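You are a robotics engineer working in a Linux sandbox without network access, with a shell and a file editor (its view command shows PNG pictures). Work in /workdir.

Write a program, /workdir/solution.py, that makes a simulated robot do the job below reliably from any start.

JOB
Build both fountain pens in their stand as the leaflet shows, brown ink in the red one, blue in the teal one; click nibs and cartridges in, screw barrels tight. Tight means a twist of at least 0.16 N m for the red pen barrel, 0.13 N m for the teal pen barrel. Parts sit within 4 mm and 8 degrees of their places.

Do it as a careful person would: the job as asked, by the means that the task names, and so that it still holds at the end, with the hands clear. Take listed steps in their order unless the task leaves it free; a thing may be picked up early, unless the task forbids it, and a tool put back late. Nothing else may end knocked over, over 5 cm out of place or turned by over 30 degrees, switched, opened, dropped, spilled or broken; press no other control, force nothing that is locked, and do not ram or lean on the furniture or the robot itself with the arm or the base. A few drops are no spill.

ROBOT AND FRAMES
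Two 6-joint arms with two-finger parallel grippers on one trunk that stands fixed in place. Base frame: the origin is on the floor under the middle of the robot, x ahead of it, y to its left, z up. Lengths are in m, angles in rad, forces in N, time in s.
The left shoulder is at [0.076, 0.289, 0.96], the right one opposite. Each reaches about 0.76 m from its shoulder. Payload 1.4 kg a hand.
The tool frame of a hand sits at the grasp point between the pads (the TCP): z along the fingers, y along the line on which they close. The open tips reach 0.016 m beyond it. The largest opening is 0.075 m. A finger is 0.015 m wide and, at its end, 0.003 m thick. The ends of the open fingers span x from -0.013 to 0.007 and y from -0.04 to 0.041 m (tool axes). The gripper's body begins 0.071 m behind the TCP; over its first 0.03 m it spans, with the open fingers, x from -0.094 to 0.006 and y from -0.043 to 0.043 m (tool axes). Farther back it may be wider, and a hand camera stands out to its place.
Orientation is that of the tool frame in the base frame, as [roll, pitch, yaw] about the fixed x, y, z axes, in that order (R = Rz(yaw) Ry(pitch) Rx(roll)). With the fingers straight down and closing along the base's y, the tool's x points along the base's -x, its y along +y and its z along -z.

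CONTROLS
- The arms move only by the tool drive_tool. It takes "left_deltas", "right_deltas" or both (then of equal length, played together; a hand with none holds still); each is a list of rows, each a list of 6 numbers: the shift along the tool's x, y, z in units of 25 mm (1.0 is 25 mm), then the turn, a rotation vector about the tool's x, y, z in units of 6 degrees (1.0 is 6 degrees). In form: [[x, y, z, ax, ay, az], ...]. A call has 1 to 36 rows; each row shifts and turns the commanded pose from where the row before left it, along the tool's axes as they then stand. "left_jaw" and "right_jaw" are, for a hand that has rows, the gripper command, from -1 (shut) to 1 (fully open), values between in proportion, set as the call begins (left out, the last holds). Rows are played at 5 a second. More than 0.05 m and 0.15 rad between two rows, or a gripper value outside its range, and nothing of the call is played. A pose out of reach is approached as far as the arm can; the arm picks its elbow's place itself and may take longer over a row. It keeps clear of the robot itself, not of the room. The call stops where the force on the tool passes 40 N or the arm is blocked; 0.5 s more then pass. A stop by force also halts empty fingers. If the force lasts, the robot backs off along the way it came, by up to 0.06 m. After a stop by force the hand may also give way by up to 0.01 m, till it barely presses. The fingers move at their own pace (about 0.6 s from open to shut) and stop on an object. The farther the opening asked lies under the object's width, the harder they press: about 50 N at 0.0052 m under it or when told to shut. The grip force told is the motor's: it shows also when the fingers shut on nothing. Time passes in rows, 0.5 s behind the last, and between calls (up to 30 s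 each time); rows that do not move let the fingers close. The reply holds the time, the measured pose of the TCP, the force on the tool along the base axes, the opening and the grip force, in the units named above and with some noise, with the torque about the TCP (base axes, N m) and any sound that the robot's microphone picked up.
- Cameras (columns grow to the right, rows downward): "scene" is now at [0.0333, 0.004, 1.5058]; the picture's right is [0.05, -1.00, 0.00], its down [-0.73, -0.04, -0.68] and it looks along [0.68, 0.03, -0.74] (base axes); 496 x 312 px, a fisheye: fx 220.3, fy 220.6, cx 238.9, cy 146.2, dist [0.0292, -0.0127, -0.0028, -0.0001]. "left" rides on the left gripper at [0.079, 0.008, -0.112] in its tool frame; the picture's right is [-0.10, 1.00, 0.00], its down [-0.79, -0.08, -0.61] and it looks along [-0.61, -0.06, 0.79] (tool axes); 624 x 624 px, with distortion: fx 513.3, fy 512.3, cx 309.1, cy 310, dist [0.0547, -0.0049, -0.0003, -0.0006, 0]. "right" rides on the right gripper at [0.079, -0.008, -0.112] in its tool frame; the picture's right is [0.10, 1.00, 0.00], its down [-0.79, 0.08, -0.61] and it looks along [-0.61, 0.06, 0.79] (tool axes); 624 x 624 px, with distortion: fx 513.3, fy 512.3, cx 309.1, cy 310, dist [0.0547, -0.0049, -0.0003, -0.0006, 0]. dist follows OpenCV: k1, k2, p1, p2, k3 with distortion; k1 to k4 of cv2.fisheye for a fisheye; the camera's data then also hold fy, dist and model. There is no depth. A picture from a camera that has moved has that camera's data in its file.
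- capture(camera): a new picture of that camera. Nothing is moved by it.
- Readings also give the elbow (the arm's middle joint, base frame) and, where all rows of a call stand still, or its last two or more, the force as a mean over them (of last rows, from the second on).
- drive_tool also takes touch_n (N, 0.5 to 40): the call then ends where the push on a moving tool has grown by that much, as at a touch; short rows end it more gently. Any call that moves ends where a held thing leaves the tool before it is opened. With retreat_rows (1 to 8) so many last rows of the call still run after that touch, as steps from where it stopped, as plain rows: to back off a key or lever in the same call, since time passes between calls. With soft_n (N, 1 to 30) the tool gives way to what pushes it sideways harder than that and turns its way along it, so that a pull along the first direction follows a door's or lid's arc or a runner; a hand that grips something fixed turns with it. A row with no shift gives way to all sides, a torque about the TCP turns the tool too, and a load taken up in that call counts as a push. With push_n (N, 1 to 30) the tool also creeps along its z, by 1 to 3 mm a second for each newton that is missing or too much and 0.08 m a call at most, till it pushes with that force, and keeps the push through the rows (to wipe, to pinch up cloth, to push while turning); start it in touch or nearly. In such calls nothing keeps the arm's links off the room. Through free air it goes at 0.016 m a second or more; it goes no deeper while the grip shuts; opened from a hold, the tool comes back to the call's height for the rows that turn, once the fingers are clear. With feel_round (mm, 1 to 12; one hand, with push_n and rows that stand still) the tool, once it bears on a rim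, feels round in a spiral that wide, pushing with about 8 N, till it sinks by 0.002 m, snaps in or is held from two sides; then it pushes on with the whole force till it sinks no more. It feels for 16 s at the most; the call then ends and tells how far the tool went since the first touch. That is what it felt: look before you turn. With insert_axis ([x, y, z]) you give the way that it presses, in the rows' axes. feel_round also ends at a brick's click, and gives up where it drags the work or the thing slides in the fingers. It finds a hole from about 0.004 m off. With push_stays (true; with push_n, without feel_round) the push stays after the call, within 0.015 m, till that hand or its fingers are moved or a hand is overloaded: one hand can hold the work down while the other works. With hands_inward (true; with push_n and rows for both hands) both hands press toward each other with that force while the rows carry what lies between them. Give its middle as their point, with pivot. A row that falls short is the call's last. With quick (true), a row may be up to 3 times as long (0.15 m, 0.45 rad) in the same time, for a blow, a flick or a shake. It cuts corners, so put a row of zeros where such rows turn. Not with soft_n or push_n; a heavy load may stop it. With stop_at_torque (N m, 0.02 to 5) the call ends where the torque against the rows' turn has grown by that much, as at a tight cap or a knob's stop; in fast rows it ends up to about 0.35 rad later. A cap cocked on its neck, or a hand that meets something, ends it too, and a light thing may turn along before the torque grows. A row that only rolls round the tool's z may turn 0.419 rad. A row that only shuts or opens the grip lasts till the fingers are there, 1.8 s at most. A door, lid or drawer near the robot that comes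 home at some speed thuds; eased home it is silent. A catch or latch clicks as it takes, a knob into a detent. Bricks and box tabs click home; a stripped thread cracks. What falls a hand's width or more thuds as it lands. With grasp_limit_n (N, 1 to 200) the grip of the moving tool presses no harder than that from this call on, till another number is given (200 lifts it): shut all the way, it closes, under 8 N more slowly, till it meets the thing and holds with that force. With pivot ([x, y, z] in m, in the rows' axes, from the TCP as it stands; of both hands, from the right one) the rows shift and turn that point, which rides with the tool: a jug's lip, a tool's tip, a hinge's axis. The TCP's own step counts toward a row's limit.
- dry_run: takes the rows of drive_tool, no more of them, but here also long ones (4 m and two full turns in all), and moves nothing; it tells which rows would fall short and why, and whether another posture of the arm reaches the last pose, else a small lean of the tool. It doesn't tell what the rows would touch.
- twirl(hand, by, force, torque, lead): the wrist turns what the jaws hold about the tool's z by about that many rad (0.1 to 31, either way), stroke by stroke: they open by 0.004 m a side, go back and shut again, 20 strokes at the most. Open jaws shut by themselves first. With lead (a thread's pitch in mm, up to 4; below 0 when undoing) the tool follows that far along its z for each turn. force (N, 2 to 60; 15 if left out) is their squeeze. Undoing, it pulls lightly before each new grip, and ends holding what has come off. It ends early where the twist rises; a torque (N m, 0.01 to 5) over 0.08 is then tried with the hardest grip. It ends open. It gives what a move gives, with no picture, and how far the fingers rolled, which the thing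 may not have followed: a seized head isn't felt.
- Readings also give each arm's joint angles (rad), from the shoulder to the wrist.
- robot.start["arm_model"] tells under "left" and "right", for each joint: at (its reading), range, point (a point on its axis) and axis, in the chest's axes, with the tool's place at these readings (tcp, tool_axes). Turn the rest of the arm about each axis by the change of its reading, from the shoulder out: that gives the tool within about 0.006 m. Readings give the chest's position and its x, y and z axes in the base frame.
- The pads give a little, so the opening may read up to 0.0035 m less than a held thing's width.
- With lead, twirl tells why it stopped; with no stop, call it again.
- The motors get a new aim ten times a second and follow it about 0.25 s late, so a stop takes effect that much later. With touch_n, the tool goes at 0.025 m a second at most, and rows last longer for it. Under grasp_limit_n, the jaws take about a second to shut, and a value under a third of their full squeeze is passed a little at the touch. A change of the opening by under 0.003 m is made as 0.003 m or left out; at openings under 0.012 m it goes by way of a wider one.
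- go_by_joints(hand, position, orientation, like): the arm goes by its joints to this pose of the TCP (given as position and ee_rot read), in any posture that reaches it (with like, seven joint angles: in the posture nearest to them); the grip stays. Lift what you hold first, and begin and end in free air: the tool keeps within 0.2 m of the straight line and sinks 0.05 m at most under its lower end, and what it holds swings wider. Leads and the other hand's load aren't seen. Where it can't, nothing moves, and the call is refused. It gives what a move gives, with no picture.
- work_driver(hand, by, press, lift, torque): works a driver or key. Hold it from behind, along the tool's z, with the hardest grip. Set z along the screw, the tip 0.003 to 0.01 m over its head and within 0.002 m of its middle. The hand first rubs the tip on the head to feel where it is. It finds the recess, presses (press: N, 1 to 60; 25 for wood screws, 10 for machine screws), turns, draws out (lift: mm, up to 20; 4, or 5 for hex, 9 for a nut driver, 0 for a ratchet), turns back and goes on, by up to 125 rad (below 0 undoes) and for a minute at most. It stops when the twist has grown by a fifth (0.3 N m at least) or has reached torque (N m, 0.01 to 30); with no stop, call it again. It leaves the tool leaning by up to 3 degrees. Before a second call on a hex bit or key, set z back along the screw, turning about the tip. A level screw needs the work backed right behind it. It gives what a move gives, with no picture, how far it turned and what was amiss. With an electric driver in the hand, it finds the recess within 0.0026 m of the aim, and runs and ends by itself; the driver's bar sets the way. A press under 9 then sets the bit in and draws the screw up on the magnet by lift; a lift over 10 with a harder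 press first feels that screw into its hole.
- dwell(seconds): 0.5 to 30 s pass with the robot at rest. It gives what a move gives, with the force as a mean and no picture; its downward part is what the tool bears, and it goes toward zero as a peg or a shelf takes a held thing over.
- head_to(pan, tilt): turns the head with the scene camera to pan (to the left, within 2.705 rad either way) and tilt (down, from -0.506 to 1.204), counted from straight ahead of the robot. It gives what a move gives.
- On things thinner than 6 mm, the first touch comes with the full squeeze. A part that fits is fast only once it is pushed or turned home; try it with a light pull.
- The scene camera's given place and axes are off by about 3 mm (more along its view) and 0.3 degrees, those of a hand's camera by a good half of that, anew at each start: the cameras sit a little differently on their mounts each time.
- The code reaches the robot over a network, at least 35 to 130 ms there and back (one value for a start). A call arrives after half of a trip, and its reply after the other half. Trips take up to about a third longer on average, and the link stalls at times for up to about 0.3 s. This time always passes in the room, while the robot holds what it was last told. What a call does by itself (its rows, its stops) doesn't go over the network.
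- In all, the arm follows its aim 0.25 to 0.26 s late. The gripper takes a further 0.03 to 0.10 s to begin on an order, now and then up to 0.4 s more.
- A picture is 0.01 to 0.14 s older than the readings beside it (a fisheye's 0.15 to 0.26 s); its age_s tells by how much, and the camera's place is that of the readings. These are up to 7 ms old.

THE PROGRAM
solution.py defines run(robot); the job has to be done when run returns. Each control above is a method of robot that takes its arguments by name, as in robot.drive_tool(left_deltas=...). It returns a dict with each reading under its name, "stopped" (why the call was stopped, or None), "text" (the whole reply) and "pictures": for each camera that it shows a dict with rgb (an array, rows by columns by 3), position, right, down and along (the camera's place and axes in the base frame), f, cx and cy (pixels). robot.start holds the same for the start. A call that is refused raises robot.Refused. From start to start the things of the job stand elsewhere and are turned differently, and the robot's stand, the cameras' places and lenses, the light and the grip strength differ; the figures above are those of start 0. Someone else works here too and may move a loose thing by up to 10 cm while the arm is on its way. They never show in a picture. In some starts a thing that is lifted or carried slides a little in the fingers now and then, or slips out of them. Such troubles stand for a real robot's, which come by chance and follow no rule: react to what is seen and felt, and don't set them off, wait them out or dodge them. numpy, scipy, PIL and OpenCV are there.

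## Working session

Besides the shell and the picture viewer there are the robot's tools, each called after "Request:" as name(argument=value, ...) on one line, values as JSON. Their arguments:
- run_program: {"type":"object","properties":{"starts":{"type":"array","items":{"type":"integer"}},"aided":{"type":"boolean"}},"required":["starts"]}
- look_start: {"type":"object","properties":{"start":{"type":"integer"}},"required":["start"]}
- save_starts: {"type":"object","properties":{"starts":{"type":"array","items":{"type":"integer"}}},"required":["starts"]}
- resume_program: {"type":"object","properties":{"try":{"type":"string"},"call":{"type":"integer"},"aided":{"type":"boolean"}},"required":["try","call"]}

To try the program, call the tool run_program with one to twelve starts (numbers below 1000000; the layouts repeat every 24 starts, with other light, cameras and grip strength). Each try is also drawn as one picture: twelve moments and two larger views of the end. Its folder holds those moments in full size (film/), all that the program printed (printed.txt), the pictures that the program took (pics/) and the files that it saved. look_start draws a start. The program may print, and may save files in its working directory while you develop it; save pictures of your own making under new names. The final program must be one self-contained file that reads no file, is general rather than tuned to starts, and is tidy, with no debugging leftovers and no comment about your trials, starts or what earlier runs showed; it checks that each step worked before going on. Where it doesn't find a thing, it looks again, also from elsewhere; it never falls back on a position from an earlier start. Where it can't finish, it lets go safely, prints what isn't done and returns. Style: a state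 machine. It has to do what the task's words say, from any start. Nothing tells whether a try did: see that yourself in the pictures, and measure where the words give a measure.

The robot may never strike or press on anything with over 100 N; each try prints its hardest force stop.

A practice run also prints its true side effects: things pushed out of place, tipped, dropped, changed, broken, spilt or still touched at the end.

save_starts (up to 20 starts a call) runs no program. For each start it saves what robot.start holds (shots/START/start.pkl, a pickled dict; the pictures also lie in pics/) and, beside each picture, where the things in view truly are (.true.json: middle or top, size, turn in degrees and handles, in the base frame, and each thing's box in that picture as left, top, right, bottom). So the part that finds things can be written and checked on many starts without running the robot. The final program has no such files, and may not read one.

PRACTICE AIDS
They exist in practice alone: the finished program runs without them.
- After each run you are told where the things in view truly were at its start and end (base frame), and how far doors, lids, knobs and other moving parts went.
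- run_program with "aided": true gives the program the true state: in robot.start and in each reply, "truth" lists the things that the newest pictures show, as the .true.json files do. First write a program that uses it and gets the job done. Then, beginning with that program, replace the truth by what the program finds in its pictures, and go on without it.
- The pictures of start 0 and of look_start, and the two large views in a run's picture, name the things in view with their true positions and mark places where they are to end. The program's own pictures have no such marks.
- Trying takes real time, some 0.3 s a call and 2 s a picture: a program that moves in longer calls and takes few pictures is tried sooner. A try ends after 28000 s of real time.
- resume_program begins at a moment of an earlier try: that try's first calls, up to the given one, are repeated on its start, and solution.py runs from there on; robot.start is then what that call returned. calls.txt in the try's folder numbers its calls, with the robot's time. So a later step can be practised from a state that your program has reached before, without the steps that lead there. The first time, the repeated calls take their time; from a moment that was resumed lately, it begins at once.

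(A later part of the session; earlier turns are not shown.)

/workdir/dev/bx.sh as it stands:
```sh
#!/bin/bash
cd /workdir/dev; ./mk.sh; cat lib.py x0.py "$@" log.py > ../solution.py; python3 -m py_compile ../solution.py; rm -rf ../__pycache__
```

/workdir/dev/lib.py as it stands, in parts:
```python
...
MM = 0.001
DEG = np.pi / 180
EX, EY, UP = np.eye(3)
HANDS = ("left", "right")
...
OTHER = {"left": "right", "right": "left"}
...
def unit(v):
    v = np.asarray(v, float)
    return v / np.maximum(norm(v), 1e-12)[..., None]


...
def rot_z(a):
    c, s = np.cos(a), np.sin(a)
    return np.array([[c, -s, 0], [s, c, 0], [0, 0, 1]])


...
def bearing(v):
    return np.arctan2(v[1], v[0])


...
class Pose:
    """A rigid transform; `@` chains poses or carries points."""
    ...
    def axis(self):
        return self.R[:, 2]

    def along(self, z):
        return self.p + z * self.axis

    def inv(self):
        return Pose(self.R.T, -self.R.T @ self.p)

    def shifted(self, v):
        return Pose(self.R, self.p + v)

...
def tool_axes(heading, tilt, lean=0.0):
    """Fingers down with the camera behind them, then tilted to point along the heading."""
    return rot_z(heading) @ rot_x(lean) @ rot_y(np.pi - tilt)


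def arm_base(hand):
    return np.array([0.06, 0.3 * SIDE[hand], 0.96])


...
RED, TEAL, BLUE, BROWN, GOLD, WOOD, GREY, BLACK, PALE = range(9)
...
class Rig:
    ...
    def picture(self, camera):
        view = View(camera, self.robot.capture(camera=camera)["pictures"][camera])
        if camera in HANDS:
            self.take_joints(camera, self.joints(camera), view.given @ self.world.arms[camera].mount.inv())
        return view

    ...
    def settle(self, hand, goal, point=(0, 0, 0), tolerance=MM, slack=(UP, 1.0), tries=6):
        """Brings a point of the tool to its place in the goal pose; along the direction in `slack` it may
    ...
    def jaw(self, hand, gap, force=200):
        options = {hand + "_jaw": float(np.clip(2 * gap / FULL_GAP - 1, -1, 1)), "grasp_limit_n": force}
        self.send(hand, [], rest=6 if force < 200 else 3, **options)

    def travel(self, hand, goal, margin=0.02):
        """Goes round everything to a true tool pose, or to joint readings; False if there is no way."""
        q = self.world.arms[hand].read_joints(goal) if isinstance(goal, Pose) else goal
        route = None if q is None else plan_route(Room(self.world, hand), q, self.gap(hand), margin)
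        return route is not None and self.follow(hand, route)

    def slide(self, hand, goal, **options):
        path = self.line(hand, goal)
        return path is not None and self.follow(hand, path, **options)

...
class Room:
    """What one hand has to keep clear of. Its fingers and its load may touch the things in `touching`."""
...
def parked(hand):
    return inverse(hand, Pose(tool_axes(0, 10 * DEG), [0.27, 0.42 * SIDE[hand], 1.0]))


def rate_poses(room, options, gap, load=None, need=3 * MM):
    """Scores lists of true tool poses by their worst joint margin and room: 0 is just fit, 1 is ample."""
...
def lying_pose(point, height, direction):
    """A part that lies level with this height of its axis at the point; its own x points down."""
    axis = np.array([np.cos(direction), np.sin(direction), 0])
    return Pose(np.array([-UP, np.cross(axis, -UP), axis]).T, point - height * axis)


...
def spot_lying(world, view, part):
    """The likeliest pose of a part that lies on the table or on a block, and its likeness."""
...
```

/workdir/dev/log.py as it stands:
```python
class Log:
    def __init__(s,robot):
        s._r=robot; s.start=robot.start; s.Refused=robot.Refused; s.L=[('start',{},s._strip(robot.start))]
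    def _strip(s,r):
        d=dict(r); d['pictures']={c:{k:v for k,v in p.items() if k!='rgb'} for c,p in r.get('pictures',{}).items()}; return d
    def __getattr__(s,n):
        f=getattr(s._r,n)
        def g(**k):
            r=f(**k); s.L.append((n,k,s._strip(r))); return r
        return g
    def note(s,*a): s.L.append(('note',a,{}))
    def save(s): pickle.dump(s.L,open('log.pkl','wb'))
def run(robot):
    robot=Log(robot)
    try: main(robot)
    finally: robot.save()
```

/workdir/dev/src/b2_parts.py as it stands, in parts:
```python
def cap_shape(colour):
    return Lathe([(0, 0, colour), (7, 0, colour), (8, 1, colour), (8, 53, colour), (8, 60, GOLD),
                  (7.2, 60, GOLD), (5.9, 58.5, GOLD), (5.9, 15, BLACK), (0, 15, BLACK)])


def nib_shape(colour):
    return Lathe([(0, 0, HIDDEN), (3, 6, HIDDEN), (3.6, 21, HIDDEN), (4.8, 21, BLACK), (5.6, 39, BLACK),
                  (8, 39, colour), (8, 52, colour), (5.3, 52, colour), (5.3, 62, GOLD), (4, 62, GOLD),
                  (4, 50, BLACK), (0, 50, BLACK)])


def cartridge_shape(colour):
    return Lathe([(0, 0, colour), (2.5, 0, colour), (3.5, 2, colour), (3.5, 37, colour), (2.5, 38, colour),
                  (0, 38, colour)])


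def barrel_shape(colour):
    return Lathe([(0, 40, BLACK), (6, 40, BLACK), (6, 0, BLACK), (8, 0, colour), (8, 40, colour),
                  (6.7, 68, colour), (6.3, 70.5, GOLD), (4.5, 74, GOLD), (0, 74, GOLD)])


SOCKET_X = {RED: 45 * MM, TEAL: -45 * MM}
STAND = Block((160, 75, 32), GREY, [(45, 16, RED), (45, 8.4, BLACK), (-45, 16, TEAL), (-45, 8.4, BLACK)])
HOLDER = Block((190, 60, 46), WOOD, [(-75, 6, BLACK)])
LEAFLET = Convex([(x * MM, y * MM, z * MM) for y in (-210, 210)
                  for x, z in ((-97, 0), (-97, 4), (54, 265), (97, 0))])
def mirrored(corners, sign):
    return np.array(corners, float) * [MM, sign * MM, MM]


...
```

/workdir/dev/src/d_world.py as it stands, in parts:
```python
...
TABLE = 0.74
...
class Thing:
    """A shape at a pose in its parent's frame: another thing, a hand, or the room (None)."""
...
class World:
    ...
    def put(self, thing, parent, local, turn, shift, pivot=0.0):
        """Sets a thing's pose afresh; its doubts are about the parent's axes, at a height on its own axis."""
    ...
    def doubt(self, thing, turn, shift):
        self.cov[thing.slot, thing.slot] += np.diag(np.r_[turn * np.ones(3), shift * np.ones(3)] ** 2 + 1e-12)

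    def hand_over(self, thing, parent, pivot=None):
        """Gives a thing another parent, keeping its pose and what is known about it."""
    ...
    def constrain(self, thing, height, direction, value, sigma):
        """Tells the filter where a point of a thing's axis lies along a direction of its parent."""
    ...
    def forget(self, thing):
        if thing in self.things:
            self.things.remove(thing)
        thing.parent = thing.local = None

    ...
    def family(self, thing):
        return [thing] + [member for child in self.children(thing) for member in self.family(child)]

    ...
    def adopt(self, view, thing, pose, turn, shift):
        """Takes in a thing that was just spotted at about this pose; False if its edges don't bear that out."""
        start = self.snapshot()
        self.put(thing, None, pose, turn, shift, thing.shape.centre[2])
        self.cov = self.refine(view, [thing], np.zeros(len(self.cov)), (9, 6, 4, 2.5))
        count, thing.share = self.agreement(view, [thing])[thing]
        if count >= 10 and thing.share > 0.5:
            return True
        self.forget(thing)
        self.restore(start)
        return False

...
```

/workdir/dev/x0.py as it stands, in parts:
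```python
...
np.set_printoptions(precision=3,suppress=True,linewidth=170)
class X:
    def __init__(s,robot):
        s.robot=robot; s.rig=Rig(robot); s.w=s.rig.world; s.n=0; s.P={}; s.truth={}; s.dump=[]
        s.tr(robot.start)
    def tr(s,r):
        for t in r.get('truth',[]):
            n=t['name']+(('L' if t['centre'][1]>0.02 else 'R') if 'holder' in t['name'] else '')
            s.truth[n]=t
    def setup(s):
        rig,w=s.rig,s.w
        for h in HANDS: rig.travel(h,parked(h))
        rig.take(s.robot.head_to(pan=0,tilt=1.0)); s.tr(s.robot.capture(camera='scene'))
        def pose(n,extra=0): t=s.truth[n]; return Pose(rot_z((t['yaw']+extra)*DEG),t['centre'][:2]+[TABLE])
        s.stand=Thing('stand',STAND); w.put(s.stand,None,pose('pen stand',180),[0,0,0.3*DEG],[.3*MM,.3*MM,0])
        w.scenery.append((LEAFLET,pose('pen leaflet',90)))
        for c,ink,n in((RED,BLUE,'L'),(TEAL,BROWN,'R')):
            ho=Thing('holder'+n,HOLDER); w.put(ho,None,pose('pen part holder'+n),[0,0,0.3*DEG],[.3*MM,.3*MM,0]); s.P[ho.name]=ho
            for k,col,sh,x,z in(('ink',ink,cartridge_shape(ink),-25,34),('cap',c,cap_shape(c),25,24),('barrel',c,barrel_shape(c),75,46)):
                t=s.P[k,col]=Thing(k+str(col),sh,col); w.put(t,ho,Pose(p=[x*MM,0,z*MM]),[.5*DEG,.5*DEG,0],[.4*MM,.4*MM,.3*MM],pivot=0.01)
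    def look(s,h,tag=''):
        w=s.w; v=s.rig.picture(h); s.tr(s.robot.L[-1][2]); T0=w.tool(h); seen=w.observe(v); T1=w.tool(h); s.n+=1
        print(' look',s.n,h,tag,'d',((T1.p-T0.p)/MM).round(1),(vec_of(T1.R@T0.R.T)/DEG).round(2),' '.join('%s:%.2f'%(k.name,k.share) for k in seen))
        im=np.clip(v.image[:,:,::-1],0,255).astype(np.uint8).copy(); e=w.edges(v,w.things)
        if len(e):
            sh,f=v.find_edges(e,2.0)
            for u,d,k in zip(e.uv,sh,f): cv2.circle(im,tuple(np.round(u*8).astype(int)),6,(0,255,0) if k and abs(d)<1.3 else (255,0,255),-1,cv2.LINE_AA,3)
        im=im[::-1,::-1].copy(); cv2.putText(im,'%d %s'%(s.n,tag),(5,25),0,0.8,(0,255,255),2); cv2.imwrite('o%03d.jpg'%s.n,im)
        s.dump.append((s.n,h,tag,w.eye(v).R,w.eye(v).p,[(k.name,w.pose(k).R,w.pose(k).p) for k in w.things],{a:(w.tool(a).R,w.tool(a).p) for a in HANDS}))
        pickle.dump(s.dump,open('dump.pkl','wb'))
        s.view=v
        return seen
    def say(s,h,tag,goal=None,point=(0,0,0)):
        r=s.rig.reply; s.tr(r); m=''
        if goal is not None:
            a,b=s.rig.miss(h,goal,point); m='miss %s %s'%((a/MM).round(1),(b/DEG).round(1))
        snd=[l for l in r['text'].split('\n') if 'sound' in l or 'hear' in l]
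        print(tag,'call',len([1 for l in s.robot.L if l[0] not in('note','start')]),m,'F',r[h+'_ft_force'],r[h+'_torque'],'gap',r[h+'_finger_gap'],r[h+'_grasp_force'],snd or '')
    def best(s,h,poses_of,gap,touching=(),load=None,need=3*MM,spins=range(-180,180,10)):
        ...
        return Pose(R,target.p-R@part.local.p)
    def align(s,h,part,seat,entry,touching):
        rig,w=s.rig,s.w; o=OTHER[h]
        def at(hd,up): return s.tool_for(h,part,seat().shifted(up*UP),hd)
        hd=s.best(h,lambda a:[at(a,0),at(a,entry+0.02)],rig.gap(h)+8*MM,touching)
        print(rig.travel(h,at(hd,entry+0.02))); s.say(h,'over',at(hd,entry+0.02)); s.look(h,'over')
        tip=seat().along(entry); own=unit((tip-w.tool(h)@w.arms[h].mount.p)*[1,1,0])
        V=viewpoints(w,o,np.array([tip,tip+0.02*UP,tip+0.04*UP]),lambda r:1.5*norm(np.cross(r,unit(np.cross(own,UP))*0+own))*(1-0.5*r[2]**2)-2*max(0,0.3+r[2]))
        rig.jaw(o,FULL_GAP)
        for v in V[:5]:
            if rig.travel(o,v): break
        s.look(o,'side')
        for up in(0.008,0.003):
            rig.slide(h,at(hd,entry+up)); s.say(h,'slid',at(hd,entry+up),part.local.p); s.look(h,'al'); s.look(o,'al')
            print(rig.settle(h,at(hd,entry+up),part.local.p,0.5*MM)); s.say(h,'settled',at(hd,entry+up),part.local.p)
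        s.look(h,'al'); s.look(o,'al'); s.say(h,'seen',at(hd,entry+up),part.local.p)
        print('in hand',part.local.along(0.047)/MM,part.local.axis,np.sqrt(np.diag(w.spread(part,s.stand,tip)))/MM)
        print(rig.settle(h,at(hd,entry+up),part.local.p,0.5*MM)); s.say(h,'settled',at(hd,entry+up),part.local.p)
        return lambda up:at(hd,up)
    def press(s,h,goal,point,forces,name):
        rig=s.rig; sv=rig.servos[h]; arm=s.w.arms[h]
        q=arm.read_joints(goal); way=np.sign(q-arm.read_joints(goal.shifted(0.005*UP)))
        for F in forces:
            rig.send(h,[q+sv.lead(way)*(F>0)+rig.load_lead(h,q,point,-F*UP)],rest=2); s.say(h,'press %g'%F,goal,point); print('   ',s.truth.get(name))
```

View /workdir/dev/m.png

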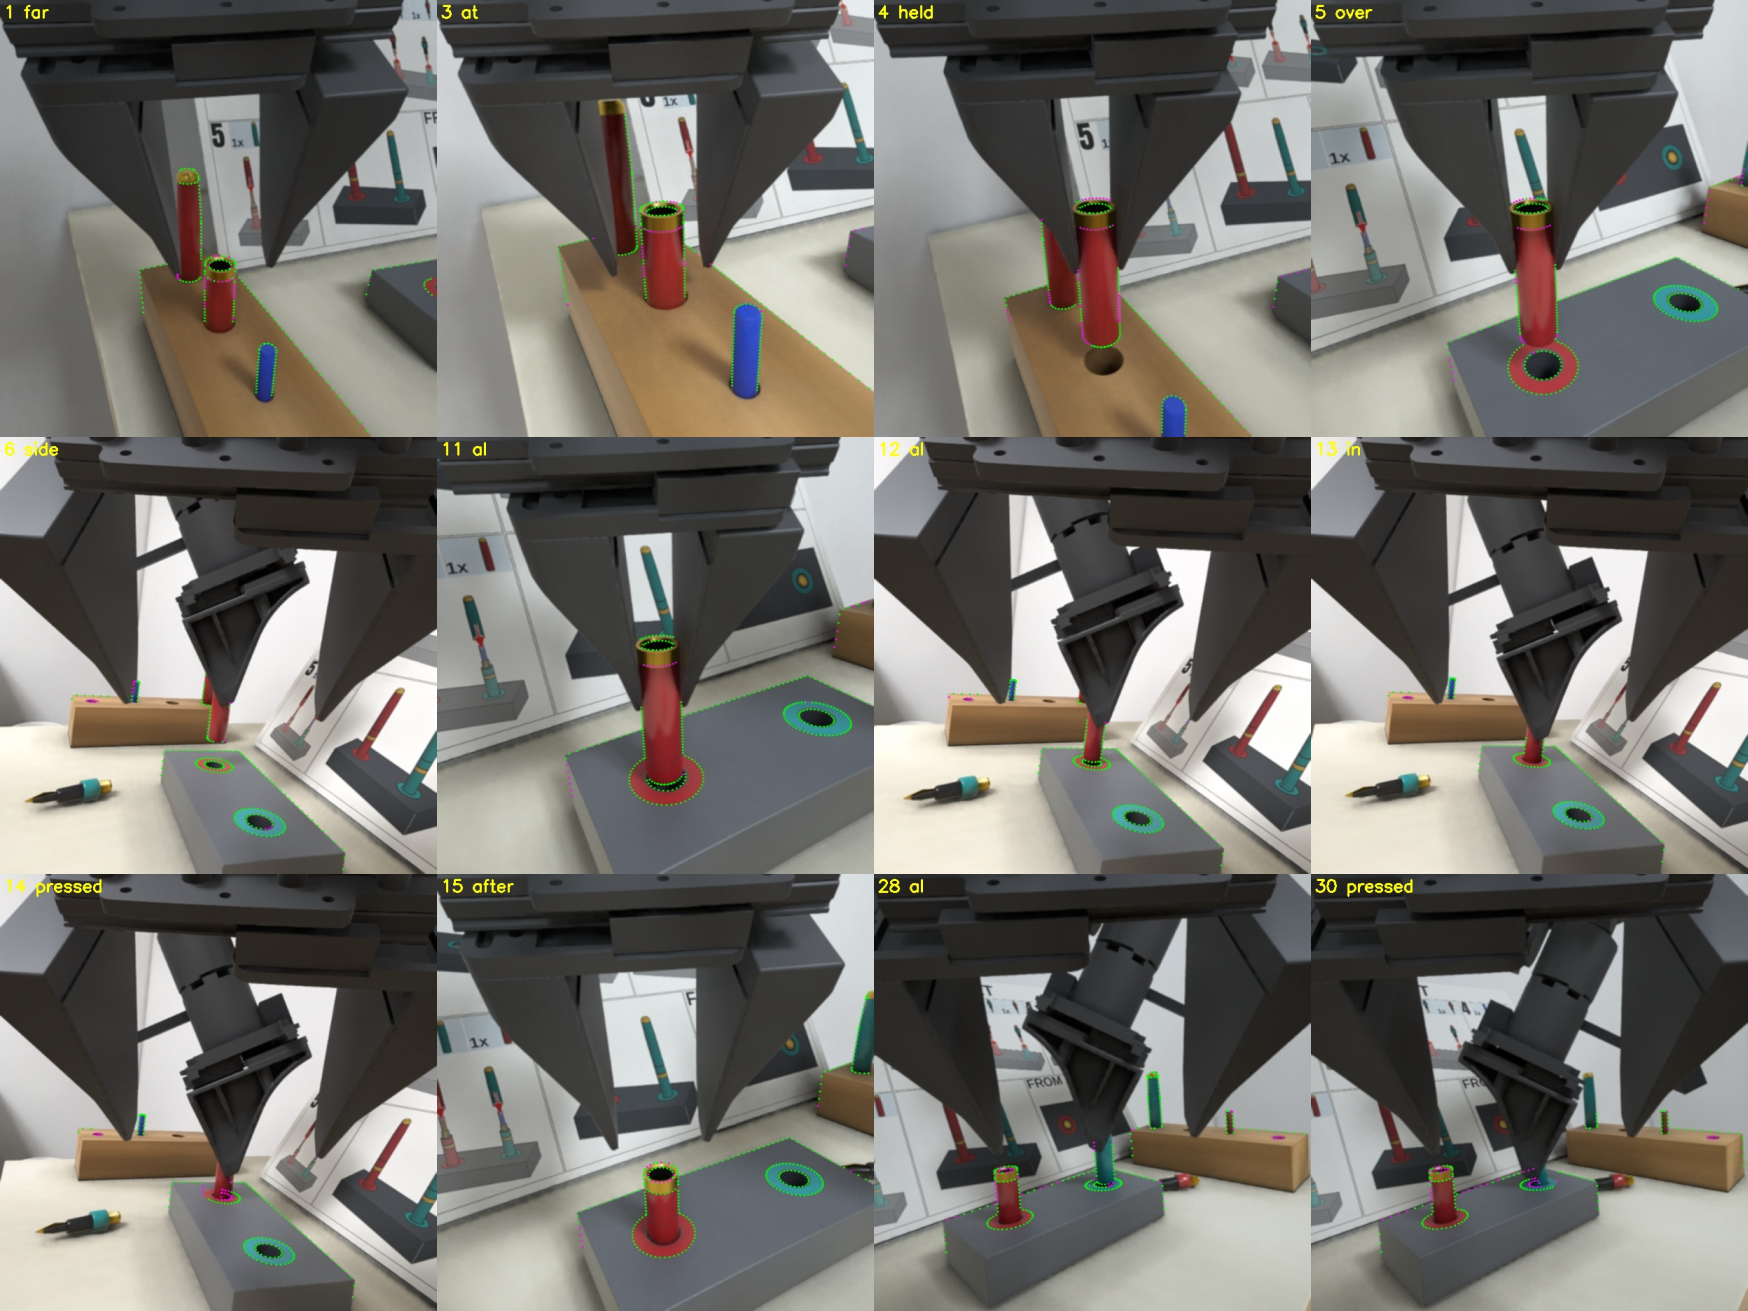

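```bash
cd /workdir/dev; sed -i 's/if count >= 10 and thing.share > 0.5:/if count >= 10 and thing.share > 0.35:/' src/d_world.py
cat > src/h_grips.py <<'E'
# ---------------------------------------------------------------------------------------------
# Grips
# ---------------------------------------------------------------------------------------------

FINGERTIP = mirrored([(7, 0, 10), (7, 2, 10), (-4, 0, 10), (-4, 2, 10)], 1)


def is_lying(pose):
    return abs(pose.axis[2]) < 0.5


def trued(pose):
    """The same round part with its x down if it lies, or ahead if it stands."""
    across = unit(np.cross(pose.axis, -UP if is_lying(pose) else EX))
    return Pose(np.array([np.cross(across, pose.axis), across, pose.axis]).T, pose.p)


class Grip:
    """The fingers on a part: `tilt` is the angle between them and its axis, `spin` their way round it,
    and the axis passes between the pads at this height of the part, `pad` beyond the TCP."""

    def __init__(self, hand, tilt, spin, height, pad=0.0):
        self.hand, self.tilt, self.spin, self.height, self.pad = hand, tilt, spin, height, pad

    def tool(self, part_pose, back=0.0):
        on_part = Pose(tool_axes(self.spin, self.tilt), self.height * UP) @ Pose(p=-(self.pad + back) * UP)
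        return trued(part_pose) @ on_part

    def spun(self, spin):
        return Grip(self.hand, self.tilt, spin, self.height, self.pad)

    def part_in_tool(self):
        return self.tool(Pose()).inv()


def lying_grip(hand, tilt, lean, height, radius):
    """A grip whose shut fingertips end just over the table, or None if they would hardly pass the axis."""
    grip = Grip(hand, tilt, lean + (np.pi if tilt < 0 else 0), height)
    tool = grip.tool(lying_pose(np.zeros(3), 0, 0))
    tips = FINGERTIP + [0, radius, 0]
    lowest = (tool @ np.vstack([tips, tips * [1, -1, 1]]))[:, 2].min()
    grip.pad = max(2 * MM, (lowest + radius - 0.7 * MM) / tool.axis[2])
    return grip if grip.pad < 9.2 * MM - 0.3 * radius else None
E
python3 - <<'E'
s=open('x0.py').read()
old=s[s.index("    def setup(s):"):s.index("    def look(s")]
new='''    def setup(s,home=()):
        rig,w=s.rig,s.w
        for h in HANDS: rig.travel(h,parked(h))
        rig.take(s.robot.head_to(pan=0,tilt=1.0)); s.scene=rig.picture('scene'); s.tr(s.robot.L[-1][2])
        def pose(n,extra=0): t=s.truth[n]; return Pose(rot_z((t['yaw']+extra)*DEG),t['centre'][:2]+[TABLE])
        s.stand=Thing('stand',STAND); w.put(s.stand,None,pose('pen stand',180),[0,0,0.3*DEG],[.3*MM,.3*MM,0])
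        w.scenery.append((LEAFLET,pose('pen leaflet',90)))
        for c,ink,n in((RED,BLUE,'L'),(TEAL,BROWN,'R')):
            ho=Thing('holder'+n,HOLDER); w.put(ho,None,pose('pen part holder'+n),[0,0,0.3*DEG],[.3*MM,.3*MM,0]); s.P[ho.name]=ho
            for k,col,sh,x,z in(('ink',ink,cartridge_shape(ink),-25,34),('cap',c,cap_shape(c),25,24),('barrel',c,barrel_shape(c),75,46)):
                t=s.P[k,col]=Thing(k+str(col),sh,col); w.put(t,ho,Pose(p=[x*MM,0,z*MM]),[.5*DEG,.5*DEG,0],[.4*MM,.4*MM,.3*MM],pivot=0.01)
            s.P['nib',c]=Thing('nib%d'%c,nib_shape(c),c)
        for k,c in home:
            pen={BROWN:RED,BLUE:TEAL}.get(c,c)
            par,p={'cap':(s.stand,[SOCKET_X[pen],0,8*MM]),'nib':(s.P['cap',pen],[0,0,21*MM]),'ink':(s.P['nib',pen],[0,0,INK_SEAT]),'barrel':(s.P['nib',pen],[0,0,56*MM])}[k]
            w.put(s.P[k,c],par,Pose(p=p),[.5*DEG,.5*DEG,0],[.3*MM,.3*MM,(.3 if k=='cap' else 2)*MM],pivot=0.02)
        for c in(RED,TEAL):
            n=s.P['nib',c]
            if n.local is None:
                sc,p=spot_lying(w,s.scene,n); print('nib',c,sc,p.along(.031),bearing(p.axis)/DEG)
                w.put(n,None,p,np.array([1,1,10])*DEG,np.array([5,5,.3])*MM,.031)
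    def spot(s,part):
        w=s.w; w.forget(part); sc,p=spot_lying(w,s.view,part)
        ok=p is not None and w.adopt(s.view,part,p,np.array([1.5,1.5,10])*DEG,np.array([10,10,.3])*MM)
        print('spot',sc,ok,part.share,ok and (part.local.along(.031),bearing(part.local.axis)/DEG))
    def lying_options(s,part,height,tilts,pose=None):
        w=s.w; pose=pose or w.pose(part); out=[]
        for h in HANDS:
            G=[g for t in tilts for l in(0,10,-10,20,-20) for g in[lying_grip(h,t*DEG,l*DEG,height,part.shape.radius)] if g]
            sc=rate_poses(Room(w,h,[part],True,True),[[g.tool(pose),g.tool(pose,0.04)] for g in G],2*part.shape.radius+12*MM,[])
            out+=[(a-abs(np.sin(g.spin))*0.8,g) for a,g in zip(sc,G) if a>0]
        out.sort(key=lambda o:-o[0]); print([(round(a,2),g.hand,round(g.tilt/DEG),round(g.spin/DEG),round(g.pad/MM,1)) for a,g in out[:12]])
        return [g for a,g in out]
    def take(s,part,g,gap,lying=False,force=200,grab=True):
        rig,w=s.rig,s.w; h=g.hand
        at=lambda b=0:g.tool(w.pose(part),b)
        rig.jaw(h,gap+10*MM)
        print(rig.travel(h,at(0.07))); s.say(h,'far',at(0.07)); s.look(h,'far')
        if lying: s.spot(part)
        rig.jaw(h,gap)
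        rig.slide(h,at(0.025)); s.look(h,'near'); s.say(h,'near',at(0.025))
        print(rig.settle(h,at(0.025),tolerance=1.5*MM,slack=(at().axis,3)))
        rig.slide(h,at(0.004 if lying else 0)); s.look(h,'at'); s.say(h,'at',at())
        print(rig.settle(h,at(0.004 if lying else 0),tolerance=1.2*MM)); s.say(h,'at',at())
        if lying: rig.slide(h,at(-0.003),free=False); s.say(h,'touch',at()); s.look(h,'touch')
        rig.jaw(h,0,force); s.say(h,'shut',at())
        if grab:
            w.hand_over(part,h,g.height); w.doubt(part,np.array([3,3,3])*DEG,np.array([1,3,1.5])*MM)
            for k in (-0.01,0.01): w.constrain(part,g.height+k,EY,0,0.2*MM)
    def lift(s,part,g,lift):
        rig,w=s.rig,s.w; h=g.hand; goal=w.tool(h).shifted(lift*UP)
        rig.slide(h,goal,free=False); s.say(h,'lift',goal)
        w.doubt(part,np.array([0.1,2,0.1])*DEG,np.array([1,0.1,1])*MM)
        s.look(h,'held'); print('in hand',part.local.along(g.height)/MM,part.local.axis,np.degrees(np.arctan2(-part.local.axis[0],-part.local.axis[2])))
    def standing_grip(s,part,height,tilts,hands=HANDS,pad=0):
        w=s.w; pose=w.pose(part); out=[]
        for h in hands:
            G=[Grip(h,t*DEG,a*DEG,height,pad) for t in tilts for a in range(-180,180,10)]
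            sc=rate_poses(Room(w,h,w.family(part)+[part.parent],True),[[g.tool(pose),g.tool(pose,0.025),g.tool(pose,0.05)] for g in G],2*part.shape.radius+16*MM,[])
            out+=[(a+0.1*np.cos(g.spin-bearing(pose.p-arm_base(h)))-0.01*tilts.index(round(g.tilt/DEG)),g) for a,g in zip(sc,G) if a>0]
        a,g=max(out,key=lambda o:o[0]); print('grip',a,g.hand,g.tilt/DEG,g.spin/DEG); return g
    def let_go(s,part,h,base,gap=0.034):
        rig,w=s.rig,s.w
        rig.jaw(h,gap); s.say(h,'open')
        if part.parent==h: w.hand_over(part,base,0.02)
        w.doubt(part,2*DEG,np.array([1,1,3])*MM)
        rig.slide(h,w.tool(h)@Pose(p=[0,0,-0.05]))
'''
s=s.replace(old,new)
s=s.replace("class X:","INK_SEAT=0.046\nclass X:")
s=s.replace("print(rig.settle(h,at(hd,entry+up),part.local.p,0.5*MM))","print(rig.settle(h,at(hd,entry+up),part.local.p,0.7*MM,(UP,4)))")
s=s.replace("[at(a,0),at(a,entry+0.02)]","[at(a,low),at(a,entry+0.02)]").replace("def align(s,h,part,seat,entry,touching):","def align(s,h,part,seat,entry,touching,low=0):")
s=s.replace('''        s.look(h,'al'); s.look(o,'al'); s.say(h,'seen',at(hd,entry+up),part.local.p)
''','').replace('''/MM)
        print(rig.settle(h,at(hd,entry+up),part.local.p,0.7*MM,(UP,4))); s.say(h,'settled',at(hd,entry+up),part.local.p)
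''','/MM)\n')
s=s.replace("snd=[l for l in r['text'].split('\\n') if 'sound' in l or 'hear' in l]","snd={k:v for k,v in r.items() if not any(k.startswith(p) for p in('left','right','chest','head','t','pictures','stopped','arm_model'))}")
s=s.replace("print('   ',s.truth.get(name))","s.tell(name)")
s+='''    def tell(s,*names):
        for n in names:
            t=s.truth.get(n); print('    ',n,t and (t['centre'],t['yaw'],t['tilt'],{k:v for k,v in t.items() if k not in('name','centre','size','yaw','tilt','foot_top_z','box')} or ''))
    def peek(s,*names):
        s.tr(s.robot.capture(camera='scene')); s.tell(*names)
'''
open('x0.py','w').write(s)
E
cat > x2.py <<'E'
def main(robot):
    x=X(robot); x.setup([('cap',RED),('cap',TEAL)]); rig,w=x.rig,x.w
    for c,name in((TEAL,'teal nib section'),(RED,'red nib section')):
        nib,cap=x.P['nib',c],x.P['cap',c]
        G=x.lying_options(nib,46*MM,(60,65,70,-50,-55,-60,-65,-70))
        if not G: continue
        g=G[0]; h=g.hand
        x.take(nib,g,0.028,True); x.lift(nib,g,0.05)
        at=x.align(h,nib,lambda:w.pose(cap)@Pose(p=[0,0,21*MM]),39*MM,[cap,x.stand],low=10*MM)
        for up in(32,22,14,10):
            rig.slide(h,at(up*MM),free=False); x.say(h,'down %d'%up,at(up*MM),nib.local.p)
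        x.look(OTHER[h],'in'); x.tell(name)
        x.let_go(nib,h,cap,0.028); w.put(nib,cap,Pose(p=[0,0,24*MM]),[2*DEG,2*DEG,0],[.5*MM,.5*MM,3*MM],0.04)
        x.look(h,'after'); x.look(OTHER[h],'after'); print(nib.local.p/MM,nib.local.axis); x.tell(name)
        for a in HANDS: rig.travel(a,parked(a))
        g=x.standing_grip(nib,54*MM,(25,15,35)); h=g.hand
        x.take(nib,g,0.032,grab=False)
        goal=g.tool(w.pose(cap)@Pose(p=[0,0,21*MM]))
        x.press(h,goal,np.zeros(3),(3,6,9,12,15,18,21,24,27,30,15,0),name); x.look(h,'pressed'); x.tell(name)
        x.let_go(nib,h,cap); x.look(h,'after'); print(nib.local.p/MM,nib.local.axis); x.tell(name)
        rig.travel(h,parked(h))
E
./bx.sh x2.py; tail -3 ../runs/009*/calls.txt | cut -c1-200
```

```text
157 211.5 s drive_tool
158 212.2 s drive_tool
159 218.6 s drive_tool
```

Request:
resume_program(try="009_start21", call=159, aided=true)

```text
start 21: the program crashed; ended at 222 s after 6 calls; force stops 0; side effects: none; picture: runs/010_start21/film.png
truly, at the start (base frame, m): pen stand middle [0.444, 0.015, 0.756], turned -98.0 degrees; teal desk pen cap middle [0.442, -0.204, 0.794], turned -2.0 degrees; red nib section middle [0.424, -0.118, 0.748], turned 139.0 degrees; brown ink cartridge middle [0.392, -0.203, 0.793], turned -2.0 degrees; red pen barrel middle [0.523, 0.227, 0.823], turned -2.0 degrees; blue ink cartridge middle [0.423, 0.231, 0.793], turned -2.0 degrees; teal pen barrel middle [0.492, -0.206, 0.823], turned -2.0 degrees; pen part holder middle [0.417, -0.203, 0.772], turned -2.0 degrees; pen part holder middle [0.448, 0.23, 0.772], turned -2.0 degrees; pen leaflet middle [0.647, -0.041, 0.873], turned -96.0 degrees
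truly, at the end (base frame, m): pen stand middle [0.444, 0.015, 0.756], turned -98.0 degrees; brown ink cartridge middle [0.392, -0.203, 0.793], turned -2.0 degrees; red pen barrel middle [0.523, 0.227, 0.823], turned -2.0 degrees; blue ink cartridge middle [0.423, 0.231, 0.793], turned -2.0 degrees; teal pen barrel middle [0.492, -0.206, 0.823], turned -2.0 degrees; pen part holder middle [0.448, 0.23, 0.772], turned -2.0 degrees; pen part holder middle [0.417, -0.203, 0.772], turned -2.0 degrees
Traceback (most recent call last):
  File "solution.py", line 1594, in run
    try: main(robot)
         ~~~~^^^^^^^
  File "solution.py", line 1560, in main
    x=X(robot); x.setup([('cap',RED),('cap',TEAL)]); rig,w=x.rig,x.w
                ~~~~~~~^^^^^^^^^^^^^^^^^^^^^^^^^^^^
  File "solution.py", line 1427, in setup
    w.scenery.append((LEAFLET,pose('pen leaflet',90)))
                              ~~~~^^^^^^^^^^^^^^^^^^
  File "solution.py", line 1425, in pose
    def pose(n,extra=0): t=s.truth[n]; return Pose(rot_z((t['yaw']+extra)*DEG),t['centre'][:2]+[TABLE])
                           ~~~~~~~^^^
KeyError: 'pen leaflet'
```

```bash
cd /workdir; ls runs; ls runs/010_start21 runs/010_start21/pics | head -50
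```

```text
002_start1
004_start0
005_start0
006_start21
007_start21
008_start21
009_start21
010_start21
runs/010_start21:
calls.txt
film
film.png
log.pkl
pics
printed.txt
solution.py

runs/010_start21/pics:
189_left.json
189_left.png
190_right.json
190_right.png
194_scene.json
194_scene.png
```

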